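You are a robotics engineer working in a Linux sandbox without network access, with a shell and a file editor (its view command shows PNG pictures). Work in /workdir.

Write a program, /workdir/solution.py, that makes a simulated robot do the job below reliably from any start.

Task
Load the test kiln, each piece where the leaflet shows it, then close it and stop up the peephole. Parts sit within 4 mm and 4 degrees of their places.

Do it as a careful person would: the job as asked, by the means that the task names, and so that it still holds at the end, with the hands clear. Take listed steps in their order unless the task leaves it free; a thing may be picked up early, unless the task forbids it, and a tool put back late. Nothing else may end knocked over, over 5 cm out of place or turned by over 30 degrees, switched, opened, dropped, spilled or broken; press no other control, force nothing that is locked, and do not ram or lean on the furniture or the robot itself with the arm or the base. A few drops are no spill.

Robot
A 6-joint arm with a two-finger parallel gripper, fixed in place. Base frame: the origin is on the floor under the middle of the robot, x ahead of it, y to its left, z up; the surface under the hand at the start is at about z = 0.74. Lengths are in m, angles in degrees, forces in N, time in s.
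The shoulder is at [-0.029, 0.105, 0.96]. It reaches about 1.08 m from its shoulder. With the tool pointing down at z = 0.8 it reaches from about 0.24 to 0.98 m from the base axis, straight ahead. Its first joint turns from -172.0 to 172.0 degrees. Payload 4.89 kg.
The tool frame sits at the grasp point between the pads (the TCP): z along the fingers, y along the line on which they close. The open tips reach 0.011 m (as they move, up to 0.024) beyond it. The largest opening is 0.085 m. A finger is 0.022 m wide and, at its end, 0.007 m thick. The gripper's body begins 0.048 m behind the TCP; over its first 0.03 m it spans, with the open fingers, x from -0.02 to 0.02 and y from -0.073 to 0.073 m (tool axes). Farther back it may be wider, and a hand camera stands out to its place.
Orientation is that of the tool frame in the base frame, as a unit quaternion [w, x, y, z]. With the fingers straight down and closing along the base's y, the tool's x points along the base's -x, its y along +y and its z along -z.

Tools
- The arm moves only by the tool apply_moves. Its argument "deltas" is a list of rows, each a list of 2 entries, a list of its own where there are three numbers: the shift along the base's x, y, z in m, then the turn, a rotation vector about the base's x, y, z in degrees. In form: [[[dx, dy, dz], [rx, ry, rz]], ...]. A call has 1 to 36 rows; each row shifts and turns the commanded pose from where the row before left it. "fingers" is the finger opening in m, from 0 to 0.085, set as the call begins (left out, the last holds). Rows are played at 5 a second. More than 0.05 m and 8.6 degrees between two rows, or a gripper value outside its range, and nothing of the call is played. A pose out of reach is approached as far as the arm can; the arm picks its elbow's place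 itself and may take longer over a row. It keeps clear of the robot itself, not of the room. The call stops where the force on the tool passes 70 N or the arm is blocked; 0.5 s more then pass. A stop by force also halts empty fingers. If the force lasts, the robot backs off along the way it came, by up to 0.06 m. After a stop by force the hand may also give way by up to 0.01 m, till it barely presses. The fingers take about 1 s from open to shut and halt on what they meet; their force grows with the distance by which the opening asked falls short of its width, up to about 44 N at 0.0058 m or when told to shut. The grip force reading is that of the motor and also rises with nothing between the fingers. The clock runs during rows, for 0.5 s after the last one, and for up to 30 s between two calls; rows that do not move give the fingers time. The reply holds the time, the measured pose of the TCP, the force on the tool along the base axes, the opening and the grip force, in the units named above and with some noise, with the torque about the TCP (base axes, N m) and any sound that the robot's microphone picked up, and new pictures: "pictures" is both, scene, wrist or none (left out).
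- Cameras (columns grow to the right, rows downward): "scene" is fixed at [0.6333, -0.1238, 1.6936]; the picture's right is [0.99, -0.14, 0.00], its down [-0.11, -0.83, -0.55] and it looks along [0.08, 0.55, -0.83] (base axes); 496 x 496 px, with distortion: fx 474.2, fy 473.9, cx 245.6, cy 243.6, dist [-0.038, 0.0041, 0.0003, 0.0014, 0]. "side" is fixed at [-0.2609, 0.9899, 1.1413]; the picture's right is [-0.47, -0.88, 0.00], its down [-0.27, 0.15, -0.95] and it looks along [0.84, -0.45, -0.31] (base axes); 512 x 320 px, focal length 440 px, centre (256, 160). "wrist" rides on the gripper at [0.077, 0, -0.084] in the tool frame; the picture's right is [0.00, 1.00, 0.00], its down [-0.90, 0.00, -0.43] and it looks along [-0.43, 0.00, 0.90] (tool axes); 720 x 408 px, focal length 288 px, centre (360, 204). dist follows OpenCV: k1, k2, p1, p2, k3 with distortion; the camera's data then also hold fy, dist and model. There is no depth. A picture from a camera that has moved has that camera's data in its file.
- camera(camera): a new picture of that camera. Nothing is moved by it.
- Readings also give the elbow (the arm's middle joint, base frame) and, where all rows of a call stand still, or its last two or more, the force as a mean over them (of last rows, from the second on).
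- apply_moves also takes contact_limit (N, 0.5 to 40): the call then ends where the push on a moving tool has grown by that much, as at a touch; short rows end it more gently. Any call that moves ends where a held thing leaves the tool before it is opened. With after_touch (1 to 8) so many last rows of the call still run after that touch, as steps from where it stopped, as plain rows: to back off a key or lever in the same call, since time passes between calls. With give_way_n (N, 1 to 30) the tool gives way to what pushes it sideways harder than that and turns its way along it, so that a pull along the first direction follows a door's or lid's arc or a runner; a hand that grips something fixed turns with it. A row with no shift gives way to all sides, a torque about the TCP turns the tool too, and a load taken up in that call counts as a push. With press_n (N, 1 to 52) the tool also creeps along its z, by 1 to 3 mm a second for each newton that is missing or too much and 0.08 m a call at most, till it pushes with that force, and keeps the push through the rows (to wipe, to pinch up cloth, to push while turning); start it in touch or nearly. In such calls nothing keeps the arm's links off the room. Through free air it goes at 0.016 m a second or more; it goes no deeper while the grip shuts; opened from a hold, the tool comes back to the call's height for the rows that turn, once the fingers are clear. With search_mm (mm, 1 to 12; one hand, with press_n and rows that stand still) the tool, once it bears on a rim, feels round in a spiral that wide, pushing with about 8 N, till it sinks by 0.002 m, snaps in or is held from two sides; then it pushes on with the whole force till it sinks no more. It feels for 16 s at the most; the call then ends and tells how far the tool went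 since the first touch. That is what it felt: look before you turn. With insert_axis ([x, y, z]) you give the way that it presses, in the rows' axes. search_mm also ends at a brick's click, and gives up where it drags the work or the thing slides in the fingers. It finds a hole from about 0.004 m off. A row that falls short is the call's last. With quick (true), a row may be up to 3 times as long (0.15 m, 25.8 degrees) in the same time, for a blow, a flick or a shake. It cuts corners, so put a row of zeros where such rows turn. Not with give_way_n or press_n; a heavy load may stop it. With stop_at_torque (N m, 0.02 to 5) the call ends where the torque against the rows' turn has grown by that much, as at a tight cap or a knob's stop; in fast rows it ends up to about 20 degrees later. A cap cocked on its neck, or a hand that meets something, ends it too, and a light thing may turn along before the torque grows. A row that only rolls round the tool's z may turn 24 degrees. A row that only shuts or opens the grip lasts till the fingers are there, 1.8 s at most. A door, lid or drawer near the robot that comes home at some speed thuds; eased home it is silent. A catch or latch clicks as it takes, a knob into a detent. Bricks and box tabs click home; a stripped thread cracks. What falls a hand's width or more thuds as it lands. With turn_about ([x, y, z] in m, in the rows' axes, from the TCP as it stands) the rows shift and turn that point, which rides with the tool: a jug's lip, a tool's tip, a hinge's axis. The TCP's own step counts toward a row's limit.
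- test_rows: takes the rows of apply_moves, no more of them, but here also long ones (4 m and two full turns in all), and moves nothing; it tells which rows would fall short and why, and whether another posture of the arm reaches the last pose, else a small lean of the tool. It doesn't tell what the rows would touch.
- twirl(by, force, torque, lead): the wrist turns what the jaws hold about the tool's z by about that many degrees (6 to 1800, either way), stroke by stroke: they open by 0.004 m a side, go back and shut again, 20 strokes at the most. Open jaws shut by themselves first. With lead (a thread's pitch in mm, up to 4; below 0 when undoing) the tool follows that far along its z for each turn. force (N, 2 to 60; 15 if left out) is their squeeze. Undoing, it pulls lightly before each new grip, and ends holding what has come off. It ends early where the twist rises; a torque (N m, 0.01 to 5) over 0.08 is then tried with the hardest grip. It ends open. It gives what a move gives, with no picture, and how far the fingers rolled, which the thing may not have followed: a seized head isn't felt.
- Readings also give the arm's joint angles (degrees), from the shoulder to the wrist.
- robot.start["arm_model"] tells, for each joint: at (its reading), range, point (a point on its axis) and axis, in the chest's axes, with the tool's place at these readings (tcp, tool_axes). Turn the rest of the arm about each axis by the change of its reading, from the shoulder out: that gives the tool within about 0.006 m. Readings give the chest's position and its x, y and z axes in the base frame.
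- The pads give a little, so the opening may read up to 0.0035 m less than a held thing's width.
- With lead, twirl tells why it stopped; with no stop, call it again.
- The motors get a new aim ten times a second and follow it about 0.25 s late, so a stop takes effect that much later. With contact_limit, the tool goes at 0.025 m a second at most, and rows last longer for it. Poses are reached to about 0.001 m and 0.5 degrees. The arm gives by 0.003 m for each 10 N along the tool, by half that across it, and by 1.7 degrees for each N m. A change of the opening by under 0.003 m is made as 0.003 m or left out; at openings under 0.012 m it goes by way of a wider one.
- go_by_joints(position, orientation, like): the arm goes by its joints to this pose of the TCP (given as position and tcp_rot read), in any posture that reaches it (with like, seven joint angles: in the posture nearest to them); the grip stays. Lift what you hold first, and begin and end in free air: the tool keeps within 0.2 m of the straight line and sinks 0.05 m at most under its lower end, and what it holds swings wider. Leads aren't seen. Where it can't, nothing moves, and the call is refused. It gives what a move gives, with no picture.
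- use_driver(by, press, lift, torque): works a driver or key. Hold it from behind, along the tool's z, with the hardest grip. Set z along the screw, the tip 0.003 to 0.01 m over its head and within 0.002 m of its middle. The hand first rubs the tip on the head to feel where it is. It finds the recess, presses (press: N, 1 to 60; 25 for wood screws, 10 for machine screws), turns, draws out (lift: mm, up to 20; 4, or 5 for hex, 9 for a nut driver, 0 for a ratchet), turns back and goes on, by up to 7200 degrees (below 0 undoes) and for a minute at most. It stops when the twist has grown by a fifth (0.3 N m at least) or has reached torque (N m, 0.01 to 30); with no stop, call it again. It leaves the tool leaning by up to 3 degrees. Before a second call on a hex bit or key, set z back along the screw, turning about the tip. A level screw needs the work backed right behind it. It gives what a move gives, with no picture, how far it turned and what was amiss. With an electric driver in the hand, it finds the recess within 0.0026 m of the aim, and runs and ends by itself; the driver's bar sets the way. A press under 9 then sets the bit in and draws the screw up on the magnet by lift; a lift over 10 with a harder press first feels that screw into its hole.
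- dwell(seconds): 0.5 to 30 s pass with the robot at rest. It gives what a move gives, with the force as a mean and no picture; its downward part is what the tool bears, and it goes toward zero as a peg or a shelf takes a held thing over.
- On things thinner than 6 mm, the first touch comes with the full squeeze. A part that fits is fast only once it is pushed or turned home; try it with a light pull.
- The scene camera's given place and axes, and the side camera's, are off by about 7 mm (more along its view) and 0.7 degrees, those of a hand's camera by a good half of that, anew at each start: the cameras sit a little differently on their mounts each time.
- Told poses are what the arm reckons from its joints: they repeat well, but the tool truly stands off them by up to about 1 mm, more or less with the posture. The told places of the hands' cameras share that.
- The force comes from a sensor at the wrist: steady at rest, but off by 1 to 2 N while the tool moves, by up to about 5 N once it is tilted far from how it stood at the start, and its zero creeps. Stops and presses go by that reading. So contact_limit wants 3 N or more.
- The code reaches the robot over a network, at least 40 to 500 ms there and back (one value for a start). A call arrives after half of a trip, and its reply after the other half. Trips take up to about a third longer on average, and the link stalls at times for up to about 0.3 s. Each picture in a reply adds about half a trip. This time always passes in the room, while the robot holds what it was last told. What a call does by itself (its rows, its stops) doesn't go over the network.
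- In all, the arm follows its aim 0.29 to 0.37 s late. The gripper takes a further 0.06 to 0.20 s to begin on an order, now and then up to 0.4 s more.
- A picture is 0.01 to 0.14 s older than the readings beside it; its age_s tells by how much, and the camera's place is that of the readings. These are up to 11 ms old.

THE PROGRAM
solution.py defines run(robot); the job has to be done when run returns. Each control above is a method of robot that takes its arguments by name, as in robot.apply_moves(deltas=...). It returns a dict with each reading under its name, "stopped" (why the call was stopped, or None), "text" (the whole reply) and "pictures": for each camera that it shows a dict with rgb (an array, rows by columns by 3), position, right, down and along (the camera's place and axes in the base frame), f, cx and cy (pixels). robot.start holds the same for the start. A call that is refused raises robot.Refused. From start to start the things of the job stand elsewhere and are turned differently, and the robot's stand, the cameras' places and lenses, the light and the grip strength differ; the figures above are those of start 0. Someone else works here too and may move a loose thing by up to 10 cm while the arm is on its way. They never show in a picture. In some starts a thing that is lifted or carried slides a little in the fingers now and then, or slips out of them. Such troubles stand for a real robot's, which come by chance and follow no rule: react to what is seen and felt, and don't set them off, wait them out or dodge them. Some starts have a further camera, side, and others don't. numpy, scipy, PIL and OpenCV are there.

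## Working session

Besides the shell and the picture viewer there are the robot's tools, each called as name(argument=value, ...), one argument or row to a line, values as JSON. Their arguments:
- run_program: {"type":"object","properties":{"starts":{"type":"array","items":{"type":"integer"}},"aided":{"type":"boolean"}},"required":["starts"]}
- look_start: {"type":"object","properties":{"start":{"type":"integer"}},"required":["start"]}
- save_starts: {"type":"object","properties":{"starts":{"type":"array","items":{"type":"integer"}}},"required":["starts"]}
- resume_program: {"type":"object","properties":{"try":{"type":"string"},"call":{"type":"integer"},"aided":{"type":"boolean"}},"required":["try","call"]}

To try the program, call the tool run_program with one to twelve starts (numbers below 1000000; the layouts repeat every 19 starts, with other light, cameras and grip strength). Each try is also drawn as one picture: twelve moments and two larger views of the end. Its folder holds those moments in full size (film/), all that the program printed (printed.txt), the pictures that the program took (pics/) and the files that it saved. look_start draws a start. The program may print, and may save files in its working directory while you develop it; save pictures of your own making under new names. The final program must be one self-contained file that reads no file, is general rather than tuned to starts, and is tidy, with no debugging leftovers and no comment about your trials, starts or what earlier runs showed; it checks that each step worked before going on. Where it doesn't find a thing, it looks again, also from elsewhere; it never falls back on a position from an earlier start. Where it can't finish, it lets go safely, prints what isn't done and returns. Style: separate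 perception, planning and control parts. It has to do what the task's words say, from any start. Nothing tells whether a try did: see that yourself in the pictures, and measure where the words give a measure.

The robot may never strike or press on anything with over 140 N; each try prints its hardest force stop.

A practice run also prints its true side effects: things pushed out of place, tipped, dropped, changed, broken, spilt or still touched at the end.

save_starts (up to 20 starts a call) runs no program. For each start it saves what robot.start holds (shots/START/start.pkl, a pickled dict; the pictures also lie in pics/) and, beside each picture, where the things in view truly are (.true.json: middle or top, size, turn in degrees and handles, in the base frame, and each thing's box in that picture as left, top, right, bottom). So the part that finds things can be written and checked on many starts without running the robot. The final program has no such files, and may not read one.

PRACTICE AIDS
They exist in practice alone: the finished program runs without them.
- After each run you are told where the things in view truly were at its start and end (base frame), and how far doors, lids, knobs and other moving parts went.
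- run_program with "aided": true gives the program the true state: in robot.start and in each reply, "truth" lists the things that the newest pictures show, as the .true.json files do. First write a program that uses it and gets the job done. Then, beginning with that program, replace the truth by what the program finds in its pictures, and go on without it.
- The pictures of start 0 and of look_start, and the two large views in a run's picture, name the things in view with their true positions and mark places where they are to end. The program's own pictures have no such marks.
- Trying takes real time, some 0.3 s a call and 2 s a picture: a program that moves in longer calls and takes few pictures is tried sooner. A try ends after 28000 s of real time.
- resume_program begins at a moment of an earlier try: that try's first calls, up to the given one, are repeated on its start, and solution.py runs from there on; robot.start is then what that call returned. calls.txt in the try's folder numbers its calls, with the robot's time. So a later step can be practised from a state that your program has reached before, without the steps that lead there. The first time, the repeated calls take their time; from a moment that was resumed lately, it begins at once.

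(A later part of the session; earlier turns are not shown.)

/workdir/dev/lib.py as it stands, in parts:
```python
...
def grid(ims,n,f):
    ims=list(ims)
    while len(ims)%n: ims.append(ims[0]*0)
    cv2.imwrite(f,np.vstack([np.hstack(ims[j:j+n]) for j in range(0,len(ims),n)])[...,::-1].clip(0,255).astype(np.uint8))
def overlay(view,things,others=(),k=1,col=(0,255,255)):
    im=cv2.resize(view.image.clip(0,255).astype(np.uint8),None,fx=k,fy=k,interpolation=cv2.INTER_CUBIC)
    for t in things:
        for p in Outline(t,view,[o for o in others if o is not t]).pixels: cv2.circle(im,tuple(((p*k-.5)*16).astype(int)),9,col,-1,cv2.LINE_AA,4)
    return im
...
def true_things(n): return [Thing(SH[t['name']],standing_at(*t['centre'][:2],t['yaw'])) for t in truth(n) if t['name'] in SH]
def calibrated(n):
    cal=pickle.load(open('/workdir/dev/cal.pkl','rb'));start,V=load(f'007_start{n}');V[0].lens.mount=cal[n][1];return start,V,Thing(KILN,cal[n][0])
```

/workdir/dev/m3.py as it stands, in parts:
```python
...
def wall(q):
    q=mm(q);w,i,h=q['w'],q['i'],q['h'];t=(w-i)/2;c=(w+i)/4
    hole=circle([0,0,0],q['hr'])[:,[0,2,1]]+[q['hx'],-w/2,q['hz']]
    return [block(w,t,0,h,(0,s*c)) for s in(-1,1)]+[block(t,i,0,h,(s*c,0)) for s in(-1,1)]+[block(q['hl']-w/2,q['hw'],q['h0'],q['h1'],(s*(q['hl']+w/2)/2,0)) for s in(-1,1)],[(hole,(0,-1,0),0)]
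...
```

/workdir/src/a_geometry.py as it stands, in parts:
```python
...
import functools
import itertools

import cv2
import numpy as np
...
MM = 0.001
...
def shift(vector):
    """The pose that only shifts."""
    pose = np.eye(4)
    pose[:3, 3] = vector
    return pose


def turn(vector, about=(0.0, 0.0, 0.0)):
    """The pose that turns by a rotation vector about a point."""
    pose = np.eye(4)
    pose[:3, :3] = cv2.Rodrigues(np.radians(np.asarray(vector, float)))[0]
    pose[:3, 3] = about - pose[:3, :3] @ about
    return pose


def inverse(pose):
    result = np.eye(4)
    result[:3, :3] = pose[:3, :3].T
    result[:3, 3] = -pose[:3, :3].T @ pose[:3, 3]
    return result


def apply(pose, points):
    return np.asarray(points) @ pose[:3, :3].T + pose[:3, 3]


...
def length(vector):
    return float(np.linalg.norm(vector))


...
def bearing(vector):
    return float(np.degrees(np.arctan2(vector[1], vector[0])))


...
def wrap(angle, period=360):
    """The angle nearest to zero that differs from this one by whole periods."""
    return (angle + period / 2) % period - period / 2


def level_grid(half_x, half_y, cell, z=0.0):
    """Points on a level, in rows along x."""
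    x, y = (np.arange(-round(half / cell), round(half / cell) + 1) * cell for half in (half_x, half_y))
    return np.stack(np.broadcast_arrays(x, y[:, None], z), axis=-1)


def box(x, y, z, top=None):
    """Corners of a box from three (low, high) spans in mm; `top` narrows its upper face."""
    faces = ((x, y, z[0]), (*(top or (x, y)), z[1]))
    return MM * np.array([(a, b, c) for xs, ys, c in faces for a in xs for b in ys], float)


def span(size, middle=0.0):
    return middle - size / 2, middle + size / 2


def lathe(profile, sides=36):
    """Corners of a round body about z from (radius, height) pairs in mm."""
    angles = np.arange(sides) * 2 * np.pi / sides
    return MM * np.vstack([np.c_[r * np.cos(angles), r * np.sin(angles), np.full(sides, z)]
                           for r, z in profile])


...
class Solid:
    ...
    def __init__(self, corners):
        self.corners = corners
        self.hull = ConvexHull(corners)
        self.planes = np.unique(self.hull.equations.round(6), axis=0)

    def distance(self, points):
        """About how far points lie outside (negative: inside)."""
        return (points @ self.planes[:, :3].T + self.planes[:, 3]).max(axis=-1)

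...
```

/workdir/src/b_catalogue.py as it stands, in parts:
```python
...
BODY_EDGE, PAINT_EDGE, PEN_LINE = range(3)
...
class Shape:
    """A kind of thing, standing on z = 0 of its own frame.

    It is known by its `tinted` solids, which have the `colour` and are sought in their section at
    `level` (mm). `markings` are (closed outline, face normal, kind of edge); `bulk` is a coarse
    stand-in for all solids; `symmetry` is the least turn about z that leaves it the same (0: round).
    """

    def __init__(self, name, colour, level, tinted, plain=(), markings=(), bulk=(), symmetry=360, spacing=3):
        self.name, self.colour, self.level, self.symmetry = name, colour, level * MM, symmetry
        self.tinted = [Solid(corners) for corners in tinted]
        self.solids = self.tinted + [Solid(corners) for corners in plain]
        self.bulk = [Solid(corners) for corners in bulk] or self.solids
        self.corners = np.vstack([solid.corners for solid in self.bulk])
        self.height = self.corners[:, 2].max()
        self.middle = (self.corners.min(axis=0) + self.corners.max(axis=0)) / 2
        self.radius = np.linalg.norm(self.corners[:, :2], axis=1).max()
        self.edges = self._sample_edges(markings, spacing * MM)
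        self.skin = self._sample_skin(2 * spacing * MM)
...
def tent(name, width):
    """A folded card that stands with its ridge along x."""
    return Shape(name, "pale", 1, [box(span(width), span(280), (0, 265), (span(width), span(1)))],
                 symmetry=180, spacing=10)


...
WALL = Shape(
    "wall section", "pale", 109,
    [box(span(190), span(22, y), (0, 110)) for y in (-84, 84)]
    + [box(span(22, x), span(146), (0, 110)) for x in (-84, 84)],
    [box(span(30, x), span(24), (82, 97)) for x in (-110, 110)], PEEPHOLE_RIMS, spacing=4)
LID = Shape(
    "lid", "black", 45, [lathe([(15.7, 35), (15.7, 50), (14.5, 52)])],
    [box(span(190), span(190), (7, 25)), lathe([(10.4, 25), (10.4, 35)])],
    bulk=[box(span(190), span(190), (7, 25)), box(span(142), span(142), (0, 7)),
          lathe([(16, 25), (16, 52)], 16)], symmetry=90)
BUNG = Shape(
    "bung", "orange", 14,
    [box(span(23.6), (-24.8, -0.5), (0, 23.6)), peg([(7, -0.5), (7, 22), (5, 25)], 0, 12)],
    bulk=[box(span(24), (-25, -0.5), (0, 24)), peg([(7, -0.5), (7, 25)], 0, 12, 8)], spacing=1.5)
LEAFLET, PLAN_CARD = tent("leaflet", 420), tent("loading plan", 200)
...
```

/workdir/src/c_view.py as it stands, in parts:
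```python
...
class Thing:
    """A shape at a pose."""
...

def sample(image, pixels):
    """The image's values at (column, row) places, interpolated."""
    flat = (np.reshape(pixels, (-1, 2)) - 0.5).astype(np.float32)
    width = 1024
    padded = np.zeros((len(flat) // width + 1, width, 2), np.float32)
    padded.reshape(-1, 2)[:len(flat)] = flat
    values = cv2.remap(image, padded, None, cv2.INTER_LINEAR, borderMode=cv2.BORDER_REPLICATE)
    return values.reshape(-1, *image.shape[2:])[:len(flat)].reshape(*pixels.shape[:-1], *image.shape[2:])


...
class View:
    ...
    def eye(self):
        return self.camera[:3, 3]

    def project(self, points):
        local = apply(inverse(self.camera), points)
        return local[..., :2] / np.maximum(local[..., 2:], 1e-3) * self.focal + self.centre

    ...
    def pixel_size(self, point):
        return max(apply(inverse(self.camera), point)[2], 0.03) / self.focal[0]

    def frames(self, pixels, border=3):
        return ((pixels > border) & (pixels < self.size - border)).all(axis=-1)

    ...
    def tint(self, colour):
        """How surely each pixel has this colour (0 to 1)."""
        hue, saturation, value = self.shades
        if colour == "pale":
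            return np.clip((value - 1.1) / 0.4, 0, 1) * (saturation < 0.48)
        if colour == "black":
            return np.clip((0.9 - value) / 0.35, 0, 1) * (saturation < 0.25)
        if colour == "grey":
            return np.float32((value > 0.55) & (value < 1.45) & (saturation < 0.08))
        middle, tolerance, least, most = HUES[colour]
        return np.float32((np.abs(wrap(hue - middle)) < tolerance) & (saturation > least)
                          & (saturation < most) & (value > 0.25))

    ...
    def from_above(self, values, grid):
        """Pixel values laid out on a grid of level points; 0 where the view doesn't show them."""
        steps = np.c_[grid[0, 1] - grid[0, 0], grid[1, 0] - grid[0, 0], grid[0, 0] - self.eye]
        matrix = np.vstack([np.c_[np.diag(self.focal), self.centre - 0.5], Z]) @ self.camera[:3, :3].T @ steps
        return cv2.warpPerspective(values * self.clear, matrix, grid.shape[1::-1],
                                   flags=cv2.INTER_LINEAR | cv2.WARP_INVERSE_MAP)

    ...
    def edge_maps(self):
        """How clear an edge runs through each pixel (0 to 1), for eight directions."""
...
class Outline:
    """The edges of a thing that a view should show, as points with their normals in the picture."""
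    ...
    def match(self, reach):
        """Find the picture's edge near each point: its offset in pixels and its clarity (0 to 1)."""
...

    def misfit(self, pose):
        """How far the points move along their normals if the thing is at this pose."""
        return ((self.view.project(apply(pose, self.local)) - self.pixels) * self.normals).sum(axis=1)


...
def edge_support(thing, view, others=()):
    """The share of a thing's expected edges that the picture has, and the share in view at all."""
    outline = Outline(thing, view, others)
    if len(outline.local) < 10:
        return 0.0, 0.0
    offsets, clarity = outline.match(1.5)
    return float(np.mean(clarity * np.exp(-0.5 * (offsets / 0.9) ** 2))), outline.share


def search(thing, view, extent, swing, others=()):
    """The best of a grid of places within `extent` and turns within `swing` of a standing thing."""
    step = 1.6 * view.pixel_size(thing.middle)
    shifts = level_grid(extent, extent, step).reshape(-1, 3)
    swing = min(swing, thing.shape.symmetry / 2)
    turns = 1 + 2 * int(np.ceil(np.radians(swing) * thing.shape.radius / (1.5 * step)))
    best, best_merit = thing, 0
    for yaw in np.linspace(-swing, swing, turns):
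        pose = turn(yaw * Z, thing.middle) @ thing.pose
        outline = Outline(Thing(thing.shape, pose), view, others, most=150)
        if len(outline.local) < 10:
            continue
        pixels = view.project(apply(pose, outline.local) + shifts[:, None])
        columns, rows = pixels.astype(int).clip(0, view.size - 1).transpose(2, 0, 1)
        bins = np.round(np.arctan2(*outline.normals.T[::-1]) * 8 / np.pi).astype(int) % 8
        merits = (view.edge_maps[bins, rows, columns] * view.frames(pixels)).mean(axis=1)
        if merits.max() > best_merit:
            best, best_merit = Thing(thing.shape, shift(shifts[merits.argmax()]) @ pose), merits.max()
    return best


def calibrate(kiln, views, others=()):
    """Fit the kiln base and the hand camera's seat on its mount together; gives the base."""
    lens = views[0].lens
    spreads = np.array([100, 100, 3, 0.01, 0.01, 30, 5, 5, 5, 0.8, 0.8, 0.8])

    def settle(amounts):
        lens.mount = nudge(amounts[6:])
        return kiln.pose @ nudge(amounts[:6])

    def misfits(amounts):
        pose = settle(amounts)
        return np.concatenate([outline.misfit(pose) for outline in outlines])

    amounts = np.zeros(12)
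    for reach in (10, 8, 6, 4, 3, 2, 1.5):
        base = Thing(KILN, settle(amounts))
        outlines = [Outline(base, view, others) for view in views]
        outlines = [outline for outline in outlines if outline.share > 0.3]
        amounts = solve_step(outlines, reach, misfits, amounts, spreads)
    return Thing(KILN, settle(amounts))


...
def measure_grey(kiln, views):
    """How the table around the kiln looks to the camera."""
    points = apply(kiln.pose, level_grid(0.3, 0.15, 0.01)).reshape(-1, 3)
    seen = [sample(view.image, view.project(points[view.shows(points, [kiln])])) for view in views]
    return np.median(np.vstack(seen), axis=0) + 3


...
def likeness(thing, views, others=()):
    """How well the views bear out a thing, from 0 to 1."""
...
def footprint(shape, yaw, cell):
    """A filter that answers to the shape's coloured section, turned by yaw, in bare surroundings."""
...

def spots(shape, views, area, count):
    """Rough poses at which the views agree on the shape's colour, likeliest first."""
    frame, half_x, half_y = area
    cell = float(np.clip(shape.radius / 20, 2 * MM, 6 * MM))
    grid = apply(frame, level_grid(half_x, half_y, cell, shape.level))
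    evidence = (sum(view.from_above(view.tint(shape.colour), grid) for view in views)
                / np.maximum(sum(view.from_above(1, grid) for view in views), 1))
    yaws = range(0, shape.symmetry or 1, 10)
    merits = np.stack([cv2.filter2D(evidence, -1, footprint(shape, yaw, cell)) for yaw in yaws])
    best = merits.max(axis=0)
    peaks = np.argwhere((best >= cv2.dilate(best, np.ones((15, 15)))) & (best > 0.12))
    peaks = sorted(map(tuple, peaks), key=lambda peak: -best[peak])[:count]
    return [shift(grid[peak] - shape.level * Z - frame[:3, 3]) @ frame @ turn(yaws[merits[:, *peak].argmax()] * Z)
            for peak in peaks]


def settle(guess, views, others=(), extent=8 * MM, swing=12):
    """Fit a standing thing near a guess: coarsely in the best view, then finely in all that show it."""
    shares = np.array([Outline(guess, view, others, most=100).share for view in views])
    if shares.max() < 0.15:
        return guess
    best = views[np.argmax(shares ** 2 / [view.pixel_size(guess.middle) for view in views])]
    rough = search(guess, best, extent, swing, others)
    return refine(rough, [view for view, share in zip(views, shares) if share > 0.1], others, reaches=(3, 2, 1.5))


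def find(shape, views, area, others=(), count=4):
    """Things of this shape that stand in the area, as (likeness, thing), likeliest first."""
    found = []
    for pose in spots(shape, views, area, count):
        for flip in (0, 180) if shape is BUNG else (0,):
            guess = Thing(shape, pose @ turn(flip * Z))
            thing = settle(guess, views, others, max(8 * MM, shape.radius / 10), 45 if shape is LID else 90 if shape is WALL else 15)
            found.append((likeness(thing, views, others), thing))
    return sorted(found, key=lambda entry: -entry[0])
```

View /workdir/view/a.png

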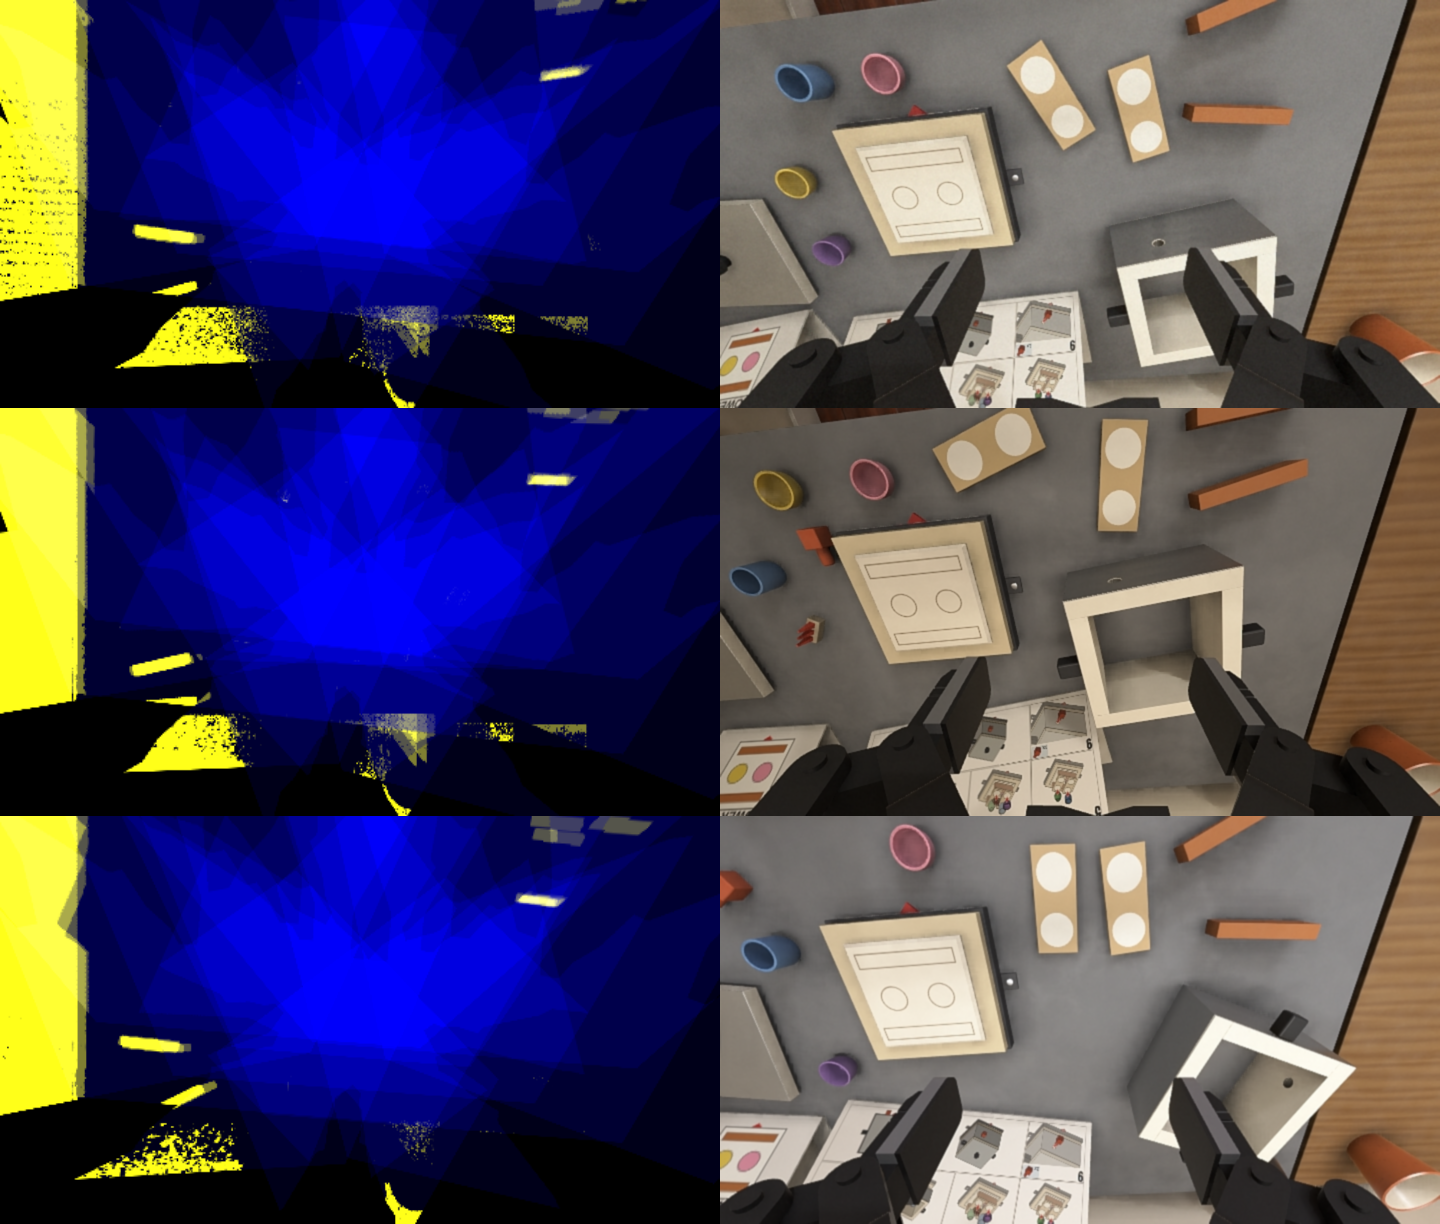

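```bash
cd /workdir && python - <<'E'
s=open('src/a_geometry.py').read()
s=s.replace('''        self.corners = corners
        self.hull''','''        self.corners = corners
        self.low, self.high = corners.min(axis=0), corners.max(axis=0)
        self.hull''')
s=s.replace('import itertools\n','import itertools\nfrom collections import namedtuple\n')
open('src/a_geometry.py','w').write(s)

s=open('src/c_view.py').read()
a=s.index('def search(');b=s.index('def calibrate(')
s=s[:a]+'''def search(thing, view, extent, swing, others=(), plane=np.eye(4)):
    """The best of a grid of shifts (up to `extent`) and turns (up to `swing`) in a frame's x-y plane."""
    step = 1.6 * view.pixel_size(thing.middle)
    shifts = level_grid(extent, extent, step).reshape(-1, 3) @ plane[:3, :3].T
    turns = 1 + 2 * int(np.ceil(np.radians(swing) * thing.shape.radius / (1.5 * step)))
    best, best_merit = thing, 0
    for angle in np.linspace(-swing, swing, turns):
        pose = turn(angle * plane[:3, 2], thing.middle) @ thing.pose
        outline = Outline(Thing(thing.shape, pose), view, others, most=150)
        if len(outline.local) < 10:
            continue
        pixels = view.project(apply(pose, outline.local) + shifts[:, None])
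        columns, rows = pixels.astype(int).clip(0, view.size - 1).transpose(2, 0, 1)
        bins = np.round(np.arctan2(*outline.normals.T[::-1]) * 8 / np.pi).astype(int) % 8
        merits = (view.edge_maps[bins, rows, columns] * view.frames(pixels)).mean(axis=1)
        if merits.max() > best_merit:
            best, best_merit = Thing(thing.shape, shift(shifts[merits.argmax()]) @ pose), merits.max()
    return best


'''+s[b:]
s=s.replace('''    def misfit(self, pose):''','''    def support(self):
        """How well the picture bears out each point (0 to 1)."""
        offsets, clarity = self.match(1.5)
        return clarity * np.exp(-0.5 * (offsets / 0.9) ** 2)

    def misfit(self, pose):''')
s=s.replace('''    if len(outline.local) < 10:
        return 0.0, 0.0
    offsets, clarity = outline.match(1.5)
    return float(np.mean(clarity * np.exp(-0.5 * (offsets / 0.9) ** 2))), outline.share
''','''    return (float(outline.support().mean()), outline.share) if len(outline.local) >= 10 else (0.0, 0.0)
''')
s=s.replace('''        if colour == "grey":
            return np.float32((value > 0.55) & (value < 1.45) & (saturation < 0.08))
''','')
s=s.replace("rough = search(guess, best, extent, swing, others)","rough = search(guess, best, extent, swing if guess.shape.symmetry else 0, others)")
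s=s.replace("yaws = range(0, shape.symmetry or 1, 10)","yaws = range(0, {WALL: 90, LID: 1}.get(shape, shape.symmetry or 1), 10)")
a=s.index('def find(')
s=s[:a]+'''def face_peephole(wall, views, others=()):
    """Turn the wall section by quarter turns to fit its handles and peephole; also gives by what margin."""
    def merit(thing):
        outlines = [Outline(thing, view, others) for view in views]
        return sum(np.where(outline.kinds == PAINT_EDGE, 1.0, 0.3) @ (outline.support() - 0.2)
                   for outline in outlines if len(outline.local))

    turned = [Thing(WALL, wall.pose @ turn(yaw * Z)) for yaw in (0, 90, 180, 270)]
    merits = np.array([merit(thing) for thing in turned])
    return turned[merits.argmax()], np.diff(np.sort(merits))[-1]


def find(shape, views, area, others=(), count=4):
    """Things of this shape that stand in the area, as (likeness, thing), likeliest first."""
    found = []
    for pose in spots(shape, views, area, count):
        for flip in (0, 180) if shape is BUNG else (0,):
            thing = settle(Thing(shape, pose @ turn(flip * Z)), views, others,
                           max(8 * MM, shape.radius / 8), 45 if shape is LID else 12)
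            if shape is WALL:
                thing = face_peephole(thing, views, others)[0]
            found.append((likeness(thing, views, others), thing))
    return sorted(found, key=lambda entry: -entry[0])


'''
open('src/c_view.py','w').write(s)
E
cat > dev/t7.py <<'E'
exec(open('/workdir/dev/lib.py').read())
ims=[]
for n in map(int,sys.argv[2:]):
    start,V,k=calibrated(n);T=true_things(n);k=calibrate(k,V);L=V[0].lens;L.grey=measure_grey(k,V[:6]);known=[k];t0=time.time()
    out=f'{k.pose[:3,3].round(4)} {bearing(k.pose[:,0]):.2f} {(L.mount[:3,3]/MM).round(1)} '
    for sh in (WALL,LID,LEAFLET,PLAN_CARD):
        t=time.time();F=find(sh,V,(k.pose,.75,.5),known);c=1
        known+=[f[1] for f in F[:c]]
        out+=f'{sh.name[:5]} '+' '.join('%.2f(%.1f,%.0f)'%(s,*err(f,T)) for s,f in F[:c])+' /%.2f | '%(F[c][0] if len(F)>c else 0)
        if sh is WALL: out+='m%.1f '%face_peephole(F[0][1],V,[k])[1]
    print(n,round(time.time()-t0),out)
    ims+=[cv2.resize(overlay(v,known[3:],known),None,fx=.5,fy=.5,interpolation=cv2.INTER_AREA) for v in (V[6],V[11])]
grid(ims,4,sys.argv[1])
E
cat >> dev/lib.py <<'E'
def err(t,T):
    o=min((o for o in T if o.shape is t.shape),key=lambda o:length(o.middle-t.middle),default=None)
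    if o is None: return 0,0
    return length(o.middle-t.middle)/MM, wrap(bearing(t.pose[:,0])-bearing(o.pose[:,0]),t.shape.symmetry) if t.shape.symmetry else 0
E
export OMP_NUM_THREADS=1 OPENBLAS_NUM_THREADS=1; python dev/t7.py view/a.png 0 1 2 3 4 5 > /tmp/o1 & python dev/t7.py view/b.png 6 7 8 9 10 11 > /tmp/o2; wait; cat /tmp/o1 /tmp/o2
```

```text
0 8 [0.6439 0.5591 0.7393] -45.06 [-1.3  1.   6.8] wall  0.67(1.3,-0) /0.29 | m48.2 lid 0.78(0.9,-0) /0.21 | leafl 0.76(0.0,0) /0.40 | loadi 0.37(0.0,0) /0.34 | 
1 7 [0.6068 0.5943 0.7389] -44.94 [-0.4  1.6  2.1] wall  0.65(1.5,0) /0.33 | m59.7 lid 0.82(1.5,0) /0.37 | leafl 0.77(0.0,0) /0.31 | loadi 0.48(0.0,0) /0.30 | 
2 8 [0.6444 0.5585 0.7397] -44.98 [-1.6  2.6 -1.8] wall  0.67(1.0,0) /0.22 | m110.6 lid 0.78(1.2,-0) /0.25 | leafl 0.79(0.0,0) /0.63 | loadi 0.47(0.0,0) /0.42 | 
3 7 [0.6085 0.5945 0.7395] -45.06 [ 1.1 -5.  -4.7] wall  0.69(0.9,1) /0.31 | m69.2 lid 0.80(0.7,0) /0.33 | leafl 0.77(0.0,0) /0.54 | loadi 0.47(0.0,0) /0.30 | 
4 8 [0.6779 0.5242 0.7393] -44.99 [-0.6  0.7 -3.8] wall  0.63(1.7,-0) /0.26 | m60.7 lid 0.81(1.0,0) /0.40 | leafl 0.76(0.0,0) /0.35 | loadi 0.48(0.0,0) /0.43 | 
5 9 [0.5722 0.5591 0.7395] -44.98 [-3.3 -0.5  5.3] wall  0.69(1.2,-0) /0.30 | m31.5 lid 0.84(0.9,1) /0.37 | leafl 0.32(0.0,0) /0.29 | loadi 0.78(0.0,0) /0.51 | 
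6 6 [0.609  0.5939 0.7398] -44.99 [-3.9  2.4 -2.4] wall  0.70(0.8,0) /0.25 | m77.1 lid 0.79(1.4,-0) /0.27 | leafl 0.51(0.0,0) /0.35 | loadi 0.43(0.0,0) /0.29 | 
7 8 [0.4668 0.5243 0.7396] -45.01 [-1.6 -2.3 -5.6] wall  0.64(1.1,0) /0.21 | m38.7 lid 0.77(1.4,0) /0.17 | leafl 0.75(0.0,0) /0.28 | loadi 0.39(0.0,0) /0.24 | 
8 8 [0.6434 0.5577 0.7381] -44.96 [ 5.7 -1.7  3.1] wall  0.70(2.5,0) /0.33 | m73.3 lid 0.82(2.3,-0) /0.21 | leafl 0.76(0.0,0) /0.25 | loadi 0.55(0.0,0) /0.36 | 
9 7 [0.608  0.5942 0.7391] -44.92 [  2.9   0.8 -10.6] wall  0.68(1.2,-0) /0.30 | m64.3 lid 0.79(1.7,-0) /0.28 | leafl 0.35(0.0,0) /0.21 | loadi 0.45(0.0,0) /0.19 | 
10 7 [0.5363 0.5228 0.7389] -44.94 [-2.5  1.5  3.1] wall  0.72(2.1,1) /0.30 | m22.4 lid 0.79(1.6,0) /0.29 | leafl 0.78(0.0,0) /0.44 | loadi 0.49(0.0,0) /0.34 | 
11 7 [ 0.5243 -0.4674  0.7398] -135.02 [-0.9 -1.6 -3.7] wall  0.63(1.0,-0) /0.31 | m53.0 lid 0.84(1.5,0) /0.25 | leafl 0.77(0.0,0) /0.63 | loadi 0.89(0.0,0) /0.49 | 
```

View /workdir/view/a.png

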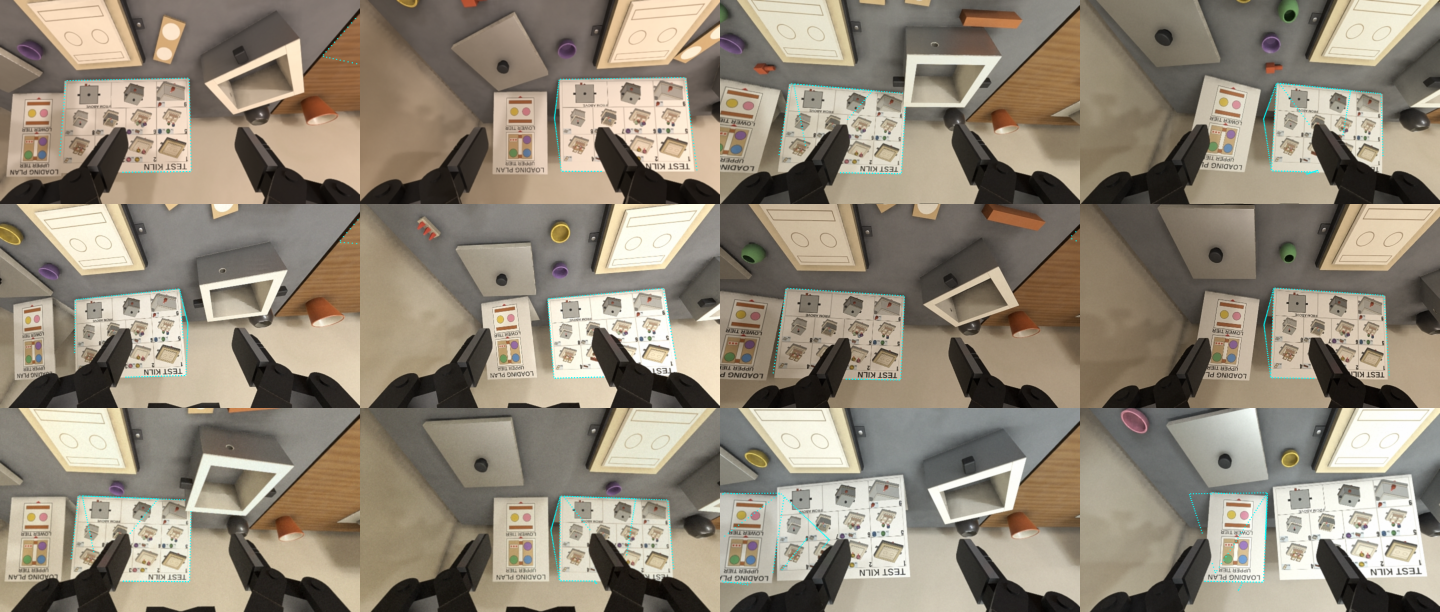

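```bash
cd /workdir && python - <<'E'
s=open('src/b_catalogue.py').read()
s=s.replace('''    It is known by its `tinted` solids, which have the `colour` and are sought in their section at
    `level` (mm). `markings` are (closed outline, face normal, kind of edge); `bulk` is a coarse
    stand-in for all solids; `symmetry` is the least turn about z that leaves it the same (0: round).
    """

    def __init__(self, name, colour, level, tinted, plain=(), markings=(), bulk=(), symmetry=360, spacing=3):
        self.name, self.colour, self.level, self.symmetry = name, colour, level * MM, symmetry
''','''    It is known by its `tinted` solids, which have the `colour`; their section at `level` (mm) is
    sought at the `yaws`. `markings` are (closed outline, face normal, kind of edge), `bulk` is a
    coarse stand-in for all solids, `symmetry` the least turn about z that changes nothing (0: round).
    """

    def __init__(self, name, colour, level, tinted, plain=(), markings=(), bulk=(), symmetry=360,
                 yaws=None, spacing=3):
        self.name, self.colour, self.level, self.symmetry = name, colour, level * MM, symmetry
        self.yaws = yaws or range(0, symmetry or 1, 10)
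''')
s=s.replace('''    return Shape(name, "pale", 1, [box(span(width), span(280), (0, 265), (span(width), span(1)))],
                 symmetry=180, spacing=10)
''','''    def prism(*outline):
        return MM * np.array([(x, y, z) for x in span(width) for y, z in outline])

    return Shape(name, "pale", 1, [prism((-140, 0), (-90, 0), (-90, 94.6))],
                 [prism((-90, 0), (-90, 94.6), (0, 265), (140, 0))], yaws=range(-40, 41, 4), spacing=10)
''')
s=s.replace("PEEPHOLE_RIMS, spacing=4)","PEEPHOLE_RIMS,\n    yaws=range(0, 90, 6), spacing=4)")
s=s.replace("lathe([(16, 25), (16, 52)], 16)], symmetry=90)","lathe([(16, 25), (16, 52)], 16)], symmetry=90, yaws=[0])")
open('src/b_catalogue.py','w').write(s)
s=open('src/c_view.py').read()
s=s.replace("    yaws = range(0, {WALL: 90, LID: 1}.get(shape, shape.symmetry or 1), 10)\n","")
a=s.index('def spots(');b=s.index('def settle(guess')
s=s[:a]+'''def spots(shape, views, area):
    """Rough poses at which the views agree on the shape's colour, likeliest first."""
    frame, half_x, half_y = area
    cell = float(np.clip(shape.radius / 20, 2 * MM, 6 * MM))
    grid = apply(frame, level_grid(half_x, half_y, cell, shape.level))
    evidence = (sum(view.from_above(view.tint(shape.colour), grid) for view in views)
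                / np.maximum(sum(view.from_above(1, grid) for view in views), 1))
    merits = np.stack([cv2.filter2D(evidence, -1, footprint(shape, yaw, cell), borderType=cv2.BORDER_CONSTANT)
                       for yaw in shape.yaws])
    best, yaws = merits.max(axis=0), np.take(shape.yaws, merits.argmax(axis=0))
    peaks = np.argwhere((best >= cv2.dilate(best, np.ones((15, 15)))) & (best > 0.12))
    for peak in sorted(map(tuple, peaks), key=lambda peak: -best[peak]):
        yield shift(grid[peak] - shape.level * Z - frame[:3, 3]) @ frame @ turn(yaws[peak] * Z)


'''+s[b:]
s=s.replace('''    for pose in spots(shape, views, area, count):
''','''    free = (pose for pose in spots(shape, views, area) if not overlaps(Thing(shape, pose), others))
    for pose in itertools.islice(free, count):
''')
s=s.replace('''def sample(image''','''def clearance(points, things, above=-np.inf):
    """The least gap, up to 0.05 m, between points and those parts of things that rise above a level."""
    gap = 0.05
    for thing in things:
        local = apply(inverse(thing.pose), points)
        for solid in thing.shape.bulk:
            near = ((local > solid.low - gap) & (local < solid.high + gap)).all(axis=1)
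            if near.any() and apply(thing.pose, solid.corners)[:, 2].max() > above:
                gap = min(gap, solid.distance(local[near]).min())
    return gap


def overlaps(thing, others):
    """Whether much of a thing would lie within the others."""
    inner = thing.middle + 0.7 * (apply(thing.pose, thing.shape.shell) - thing.middle)
    return clearance(inner, others) < -2 * MM


def sample(image''')
open('src/c_view.py','w').write(s)
E
export OMP_NUM_THREADS=1 OPENBLAS_NUM_THREADS=1; python dev/t7.py view/a.png 0 1 2 3 4 5 > /tmp/o1 & python dev/t7.py view/b.png 6 7 8 9 10 11 > /tmp/o2; wait; cat /tmp/o1 /tmp/o2 | cut -d']' -f3-
```

```text
 wall  0.67(1.3,-0) /0.24 | m48.2 lid 0.78(0.9,-0) /0.21 | leafl 0.75(0.0,0) /0.42 | loadi 0.81(0.0,0) /0.09 | 
 wall  0.65(1.5,0) /0.22 | m59.7 lid 0.82(1.5,0) /0.37 | leafl 0.76(0.0,0) /0.40 | loadi 0.72(0.0,0) /0.16 | 
 wall  0.67(1.0,0) /0.26 | m110.7 lid 0.78(1.2,-0) /0.25 | leafl 0.77(0.0,0) /0.12 | loadi 0.62(0.0,0) /0.42 | 
 wall  0.69(0.9,1) /0.31 | m69.2 lid 0.80(0.7,0) /0.33 | leafl 0.76(0.0,0) /0.34 | loadi 0.78(0.0,0) /0.24 | 
 wall  0.63(1.7,-0) /0.28 | m61.2 lid 0.81(1.0,0) /0.40 | leafl 0.74(0.0,0) /0.50 | loadi 0.75(0.0,0) /0.26 | 
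 wall  0.69(1.2,-0) /0.30 | m31.6 lid 0.84(0.9,1) /0.37 | leafl 0.73(0.0,0) /0.30 | loadi 0.73(0.0,0) /0.20 | 
 wall  0.70(0.8,0) /0.22 | m77.2 lid 0.79(1.4,-0) /0.27 | leafl 0.77(0.0,0) /0.35 | loadi 0.59(0.0,0) /0.37 | 
 wall  0.64(1.1,0) /0.21 | m39.6 lid 0.77(1.4,0) /0.17 | leafl 0.73(0.0,0) /0.21 | loadi 0.65(0.0,0) /0.17 | 
 wall  0.69(2.5,0) /0.26 | m73.2 lid 0.82(2.3,-0) /0.21 | leafl 0.75(0.0,0) /0.41 | loadi 0.84(0.0,0) /0.39 | 
 wall  0.68(1.2,-0) /0.30 | m64.7 lid 0.79(1.7,-0) /0.28 | leafl 0.45(0.0,0) /0.45 | loadi 0.50(0.0,0) /0.23 | 
 wall  0.73(2.1,1) /0.29 | m22.1 lid 0.79(1.6,0) /0.29 | leafl 0.77(0.0,0) /0.42 | loadi 0.67(0.0,0) /0.27 | 
 wall  0.63(1.0,-0) /0.26 | m53.3 lid 0.84(1.5,0) /0.25 | leafl 0.76(0.0,0) /0.42 | loadi 0.74(0.0,0) /0.19 | 
```

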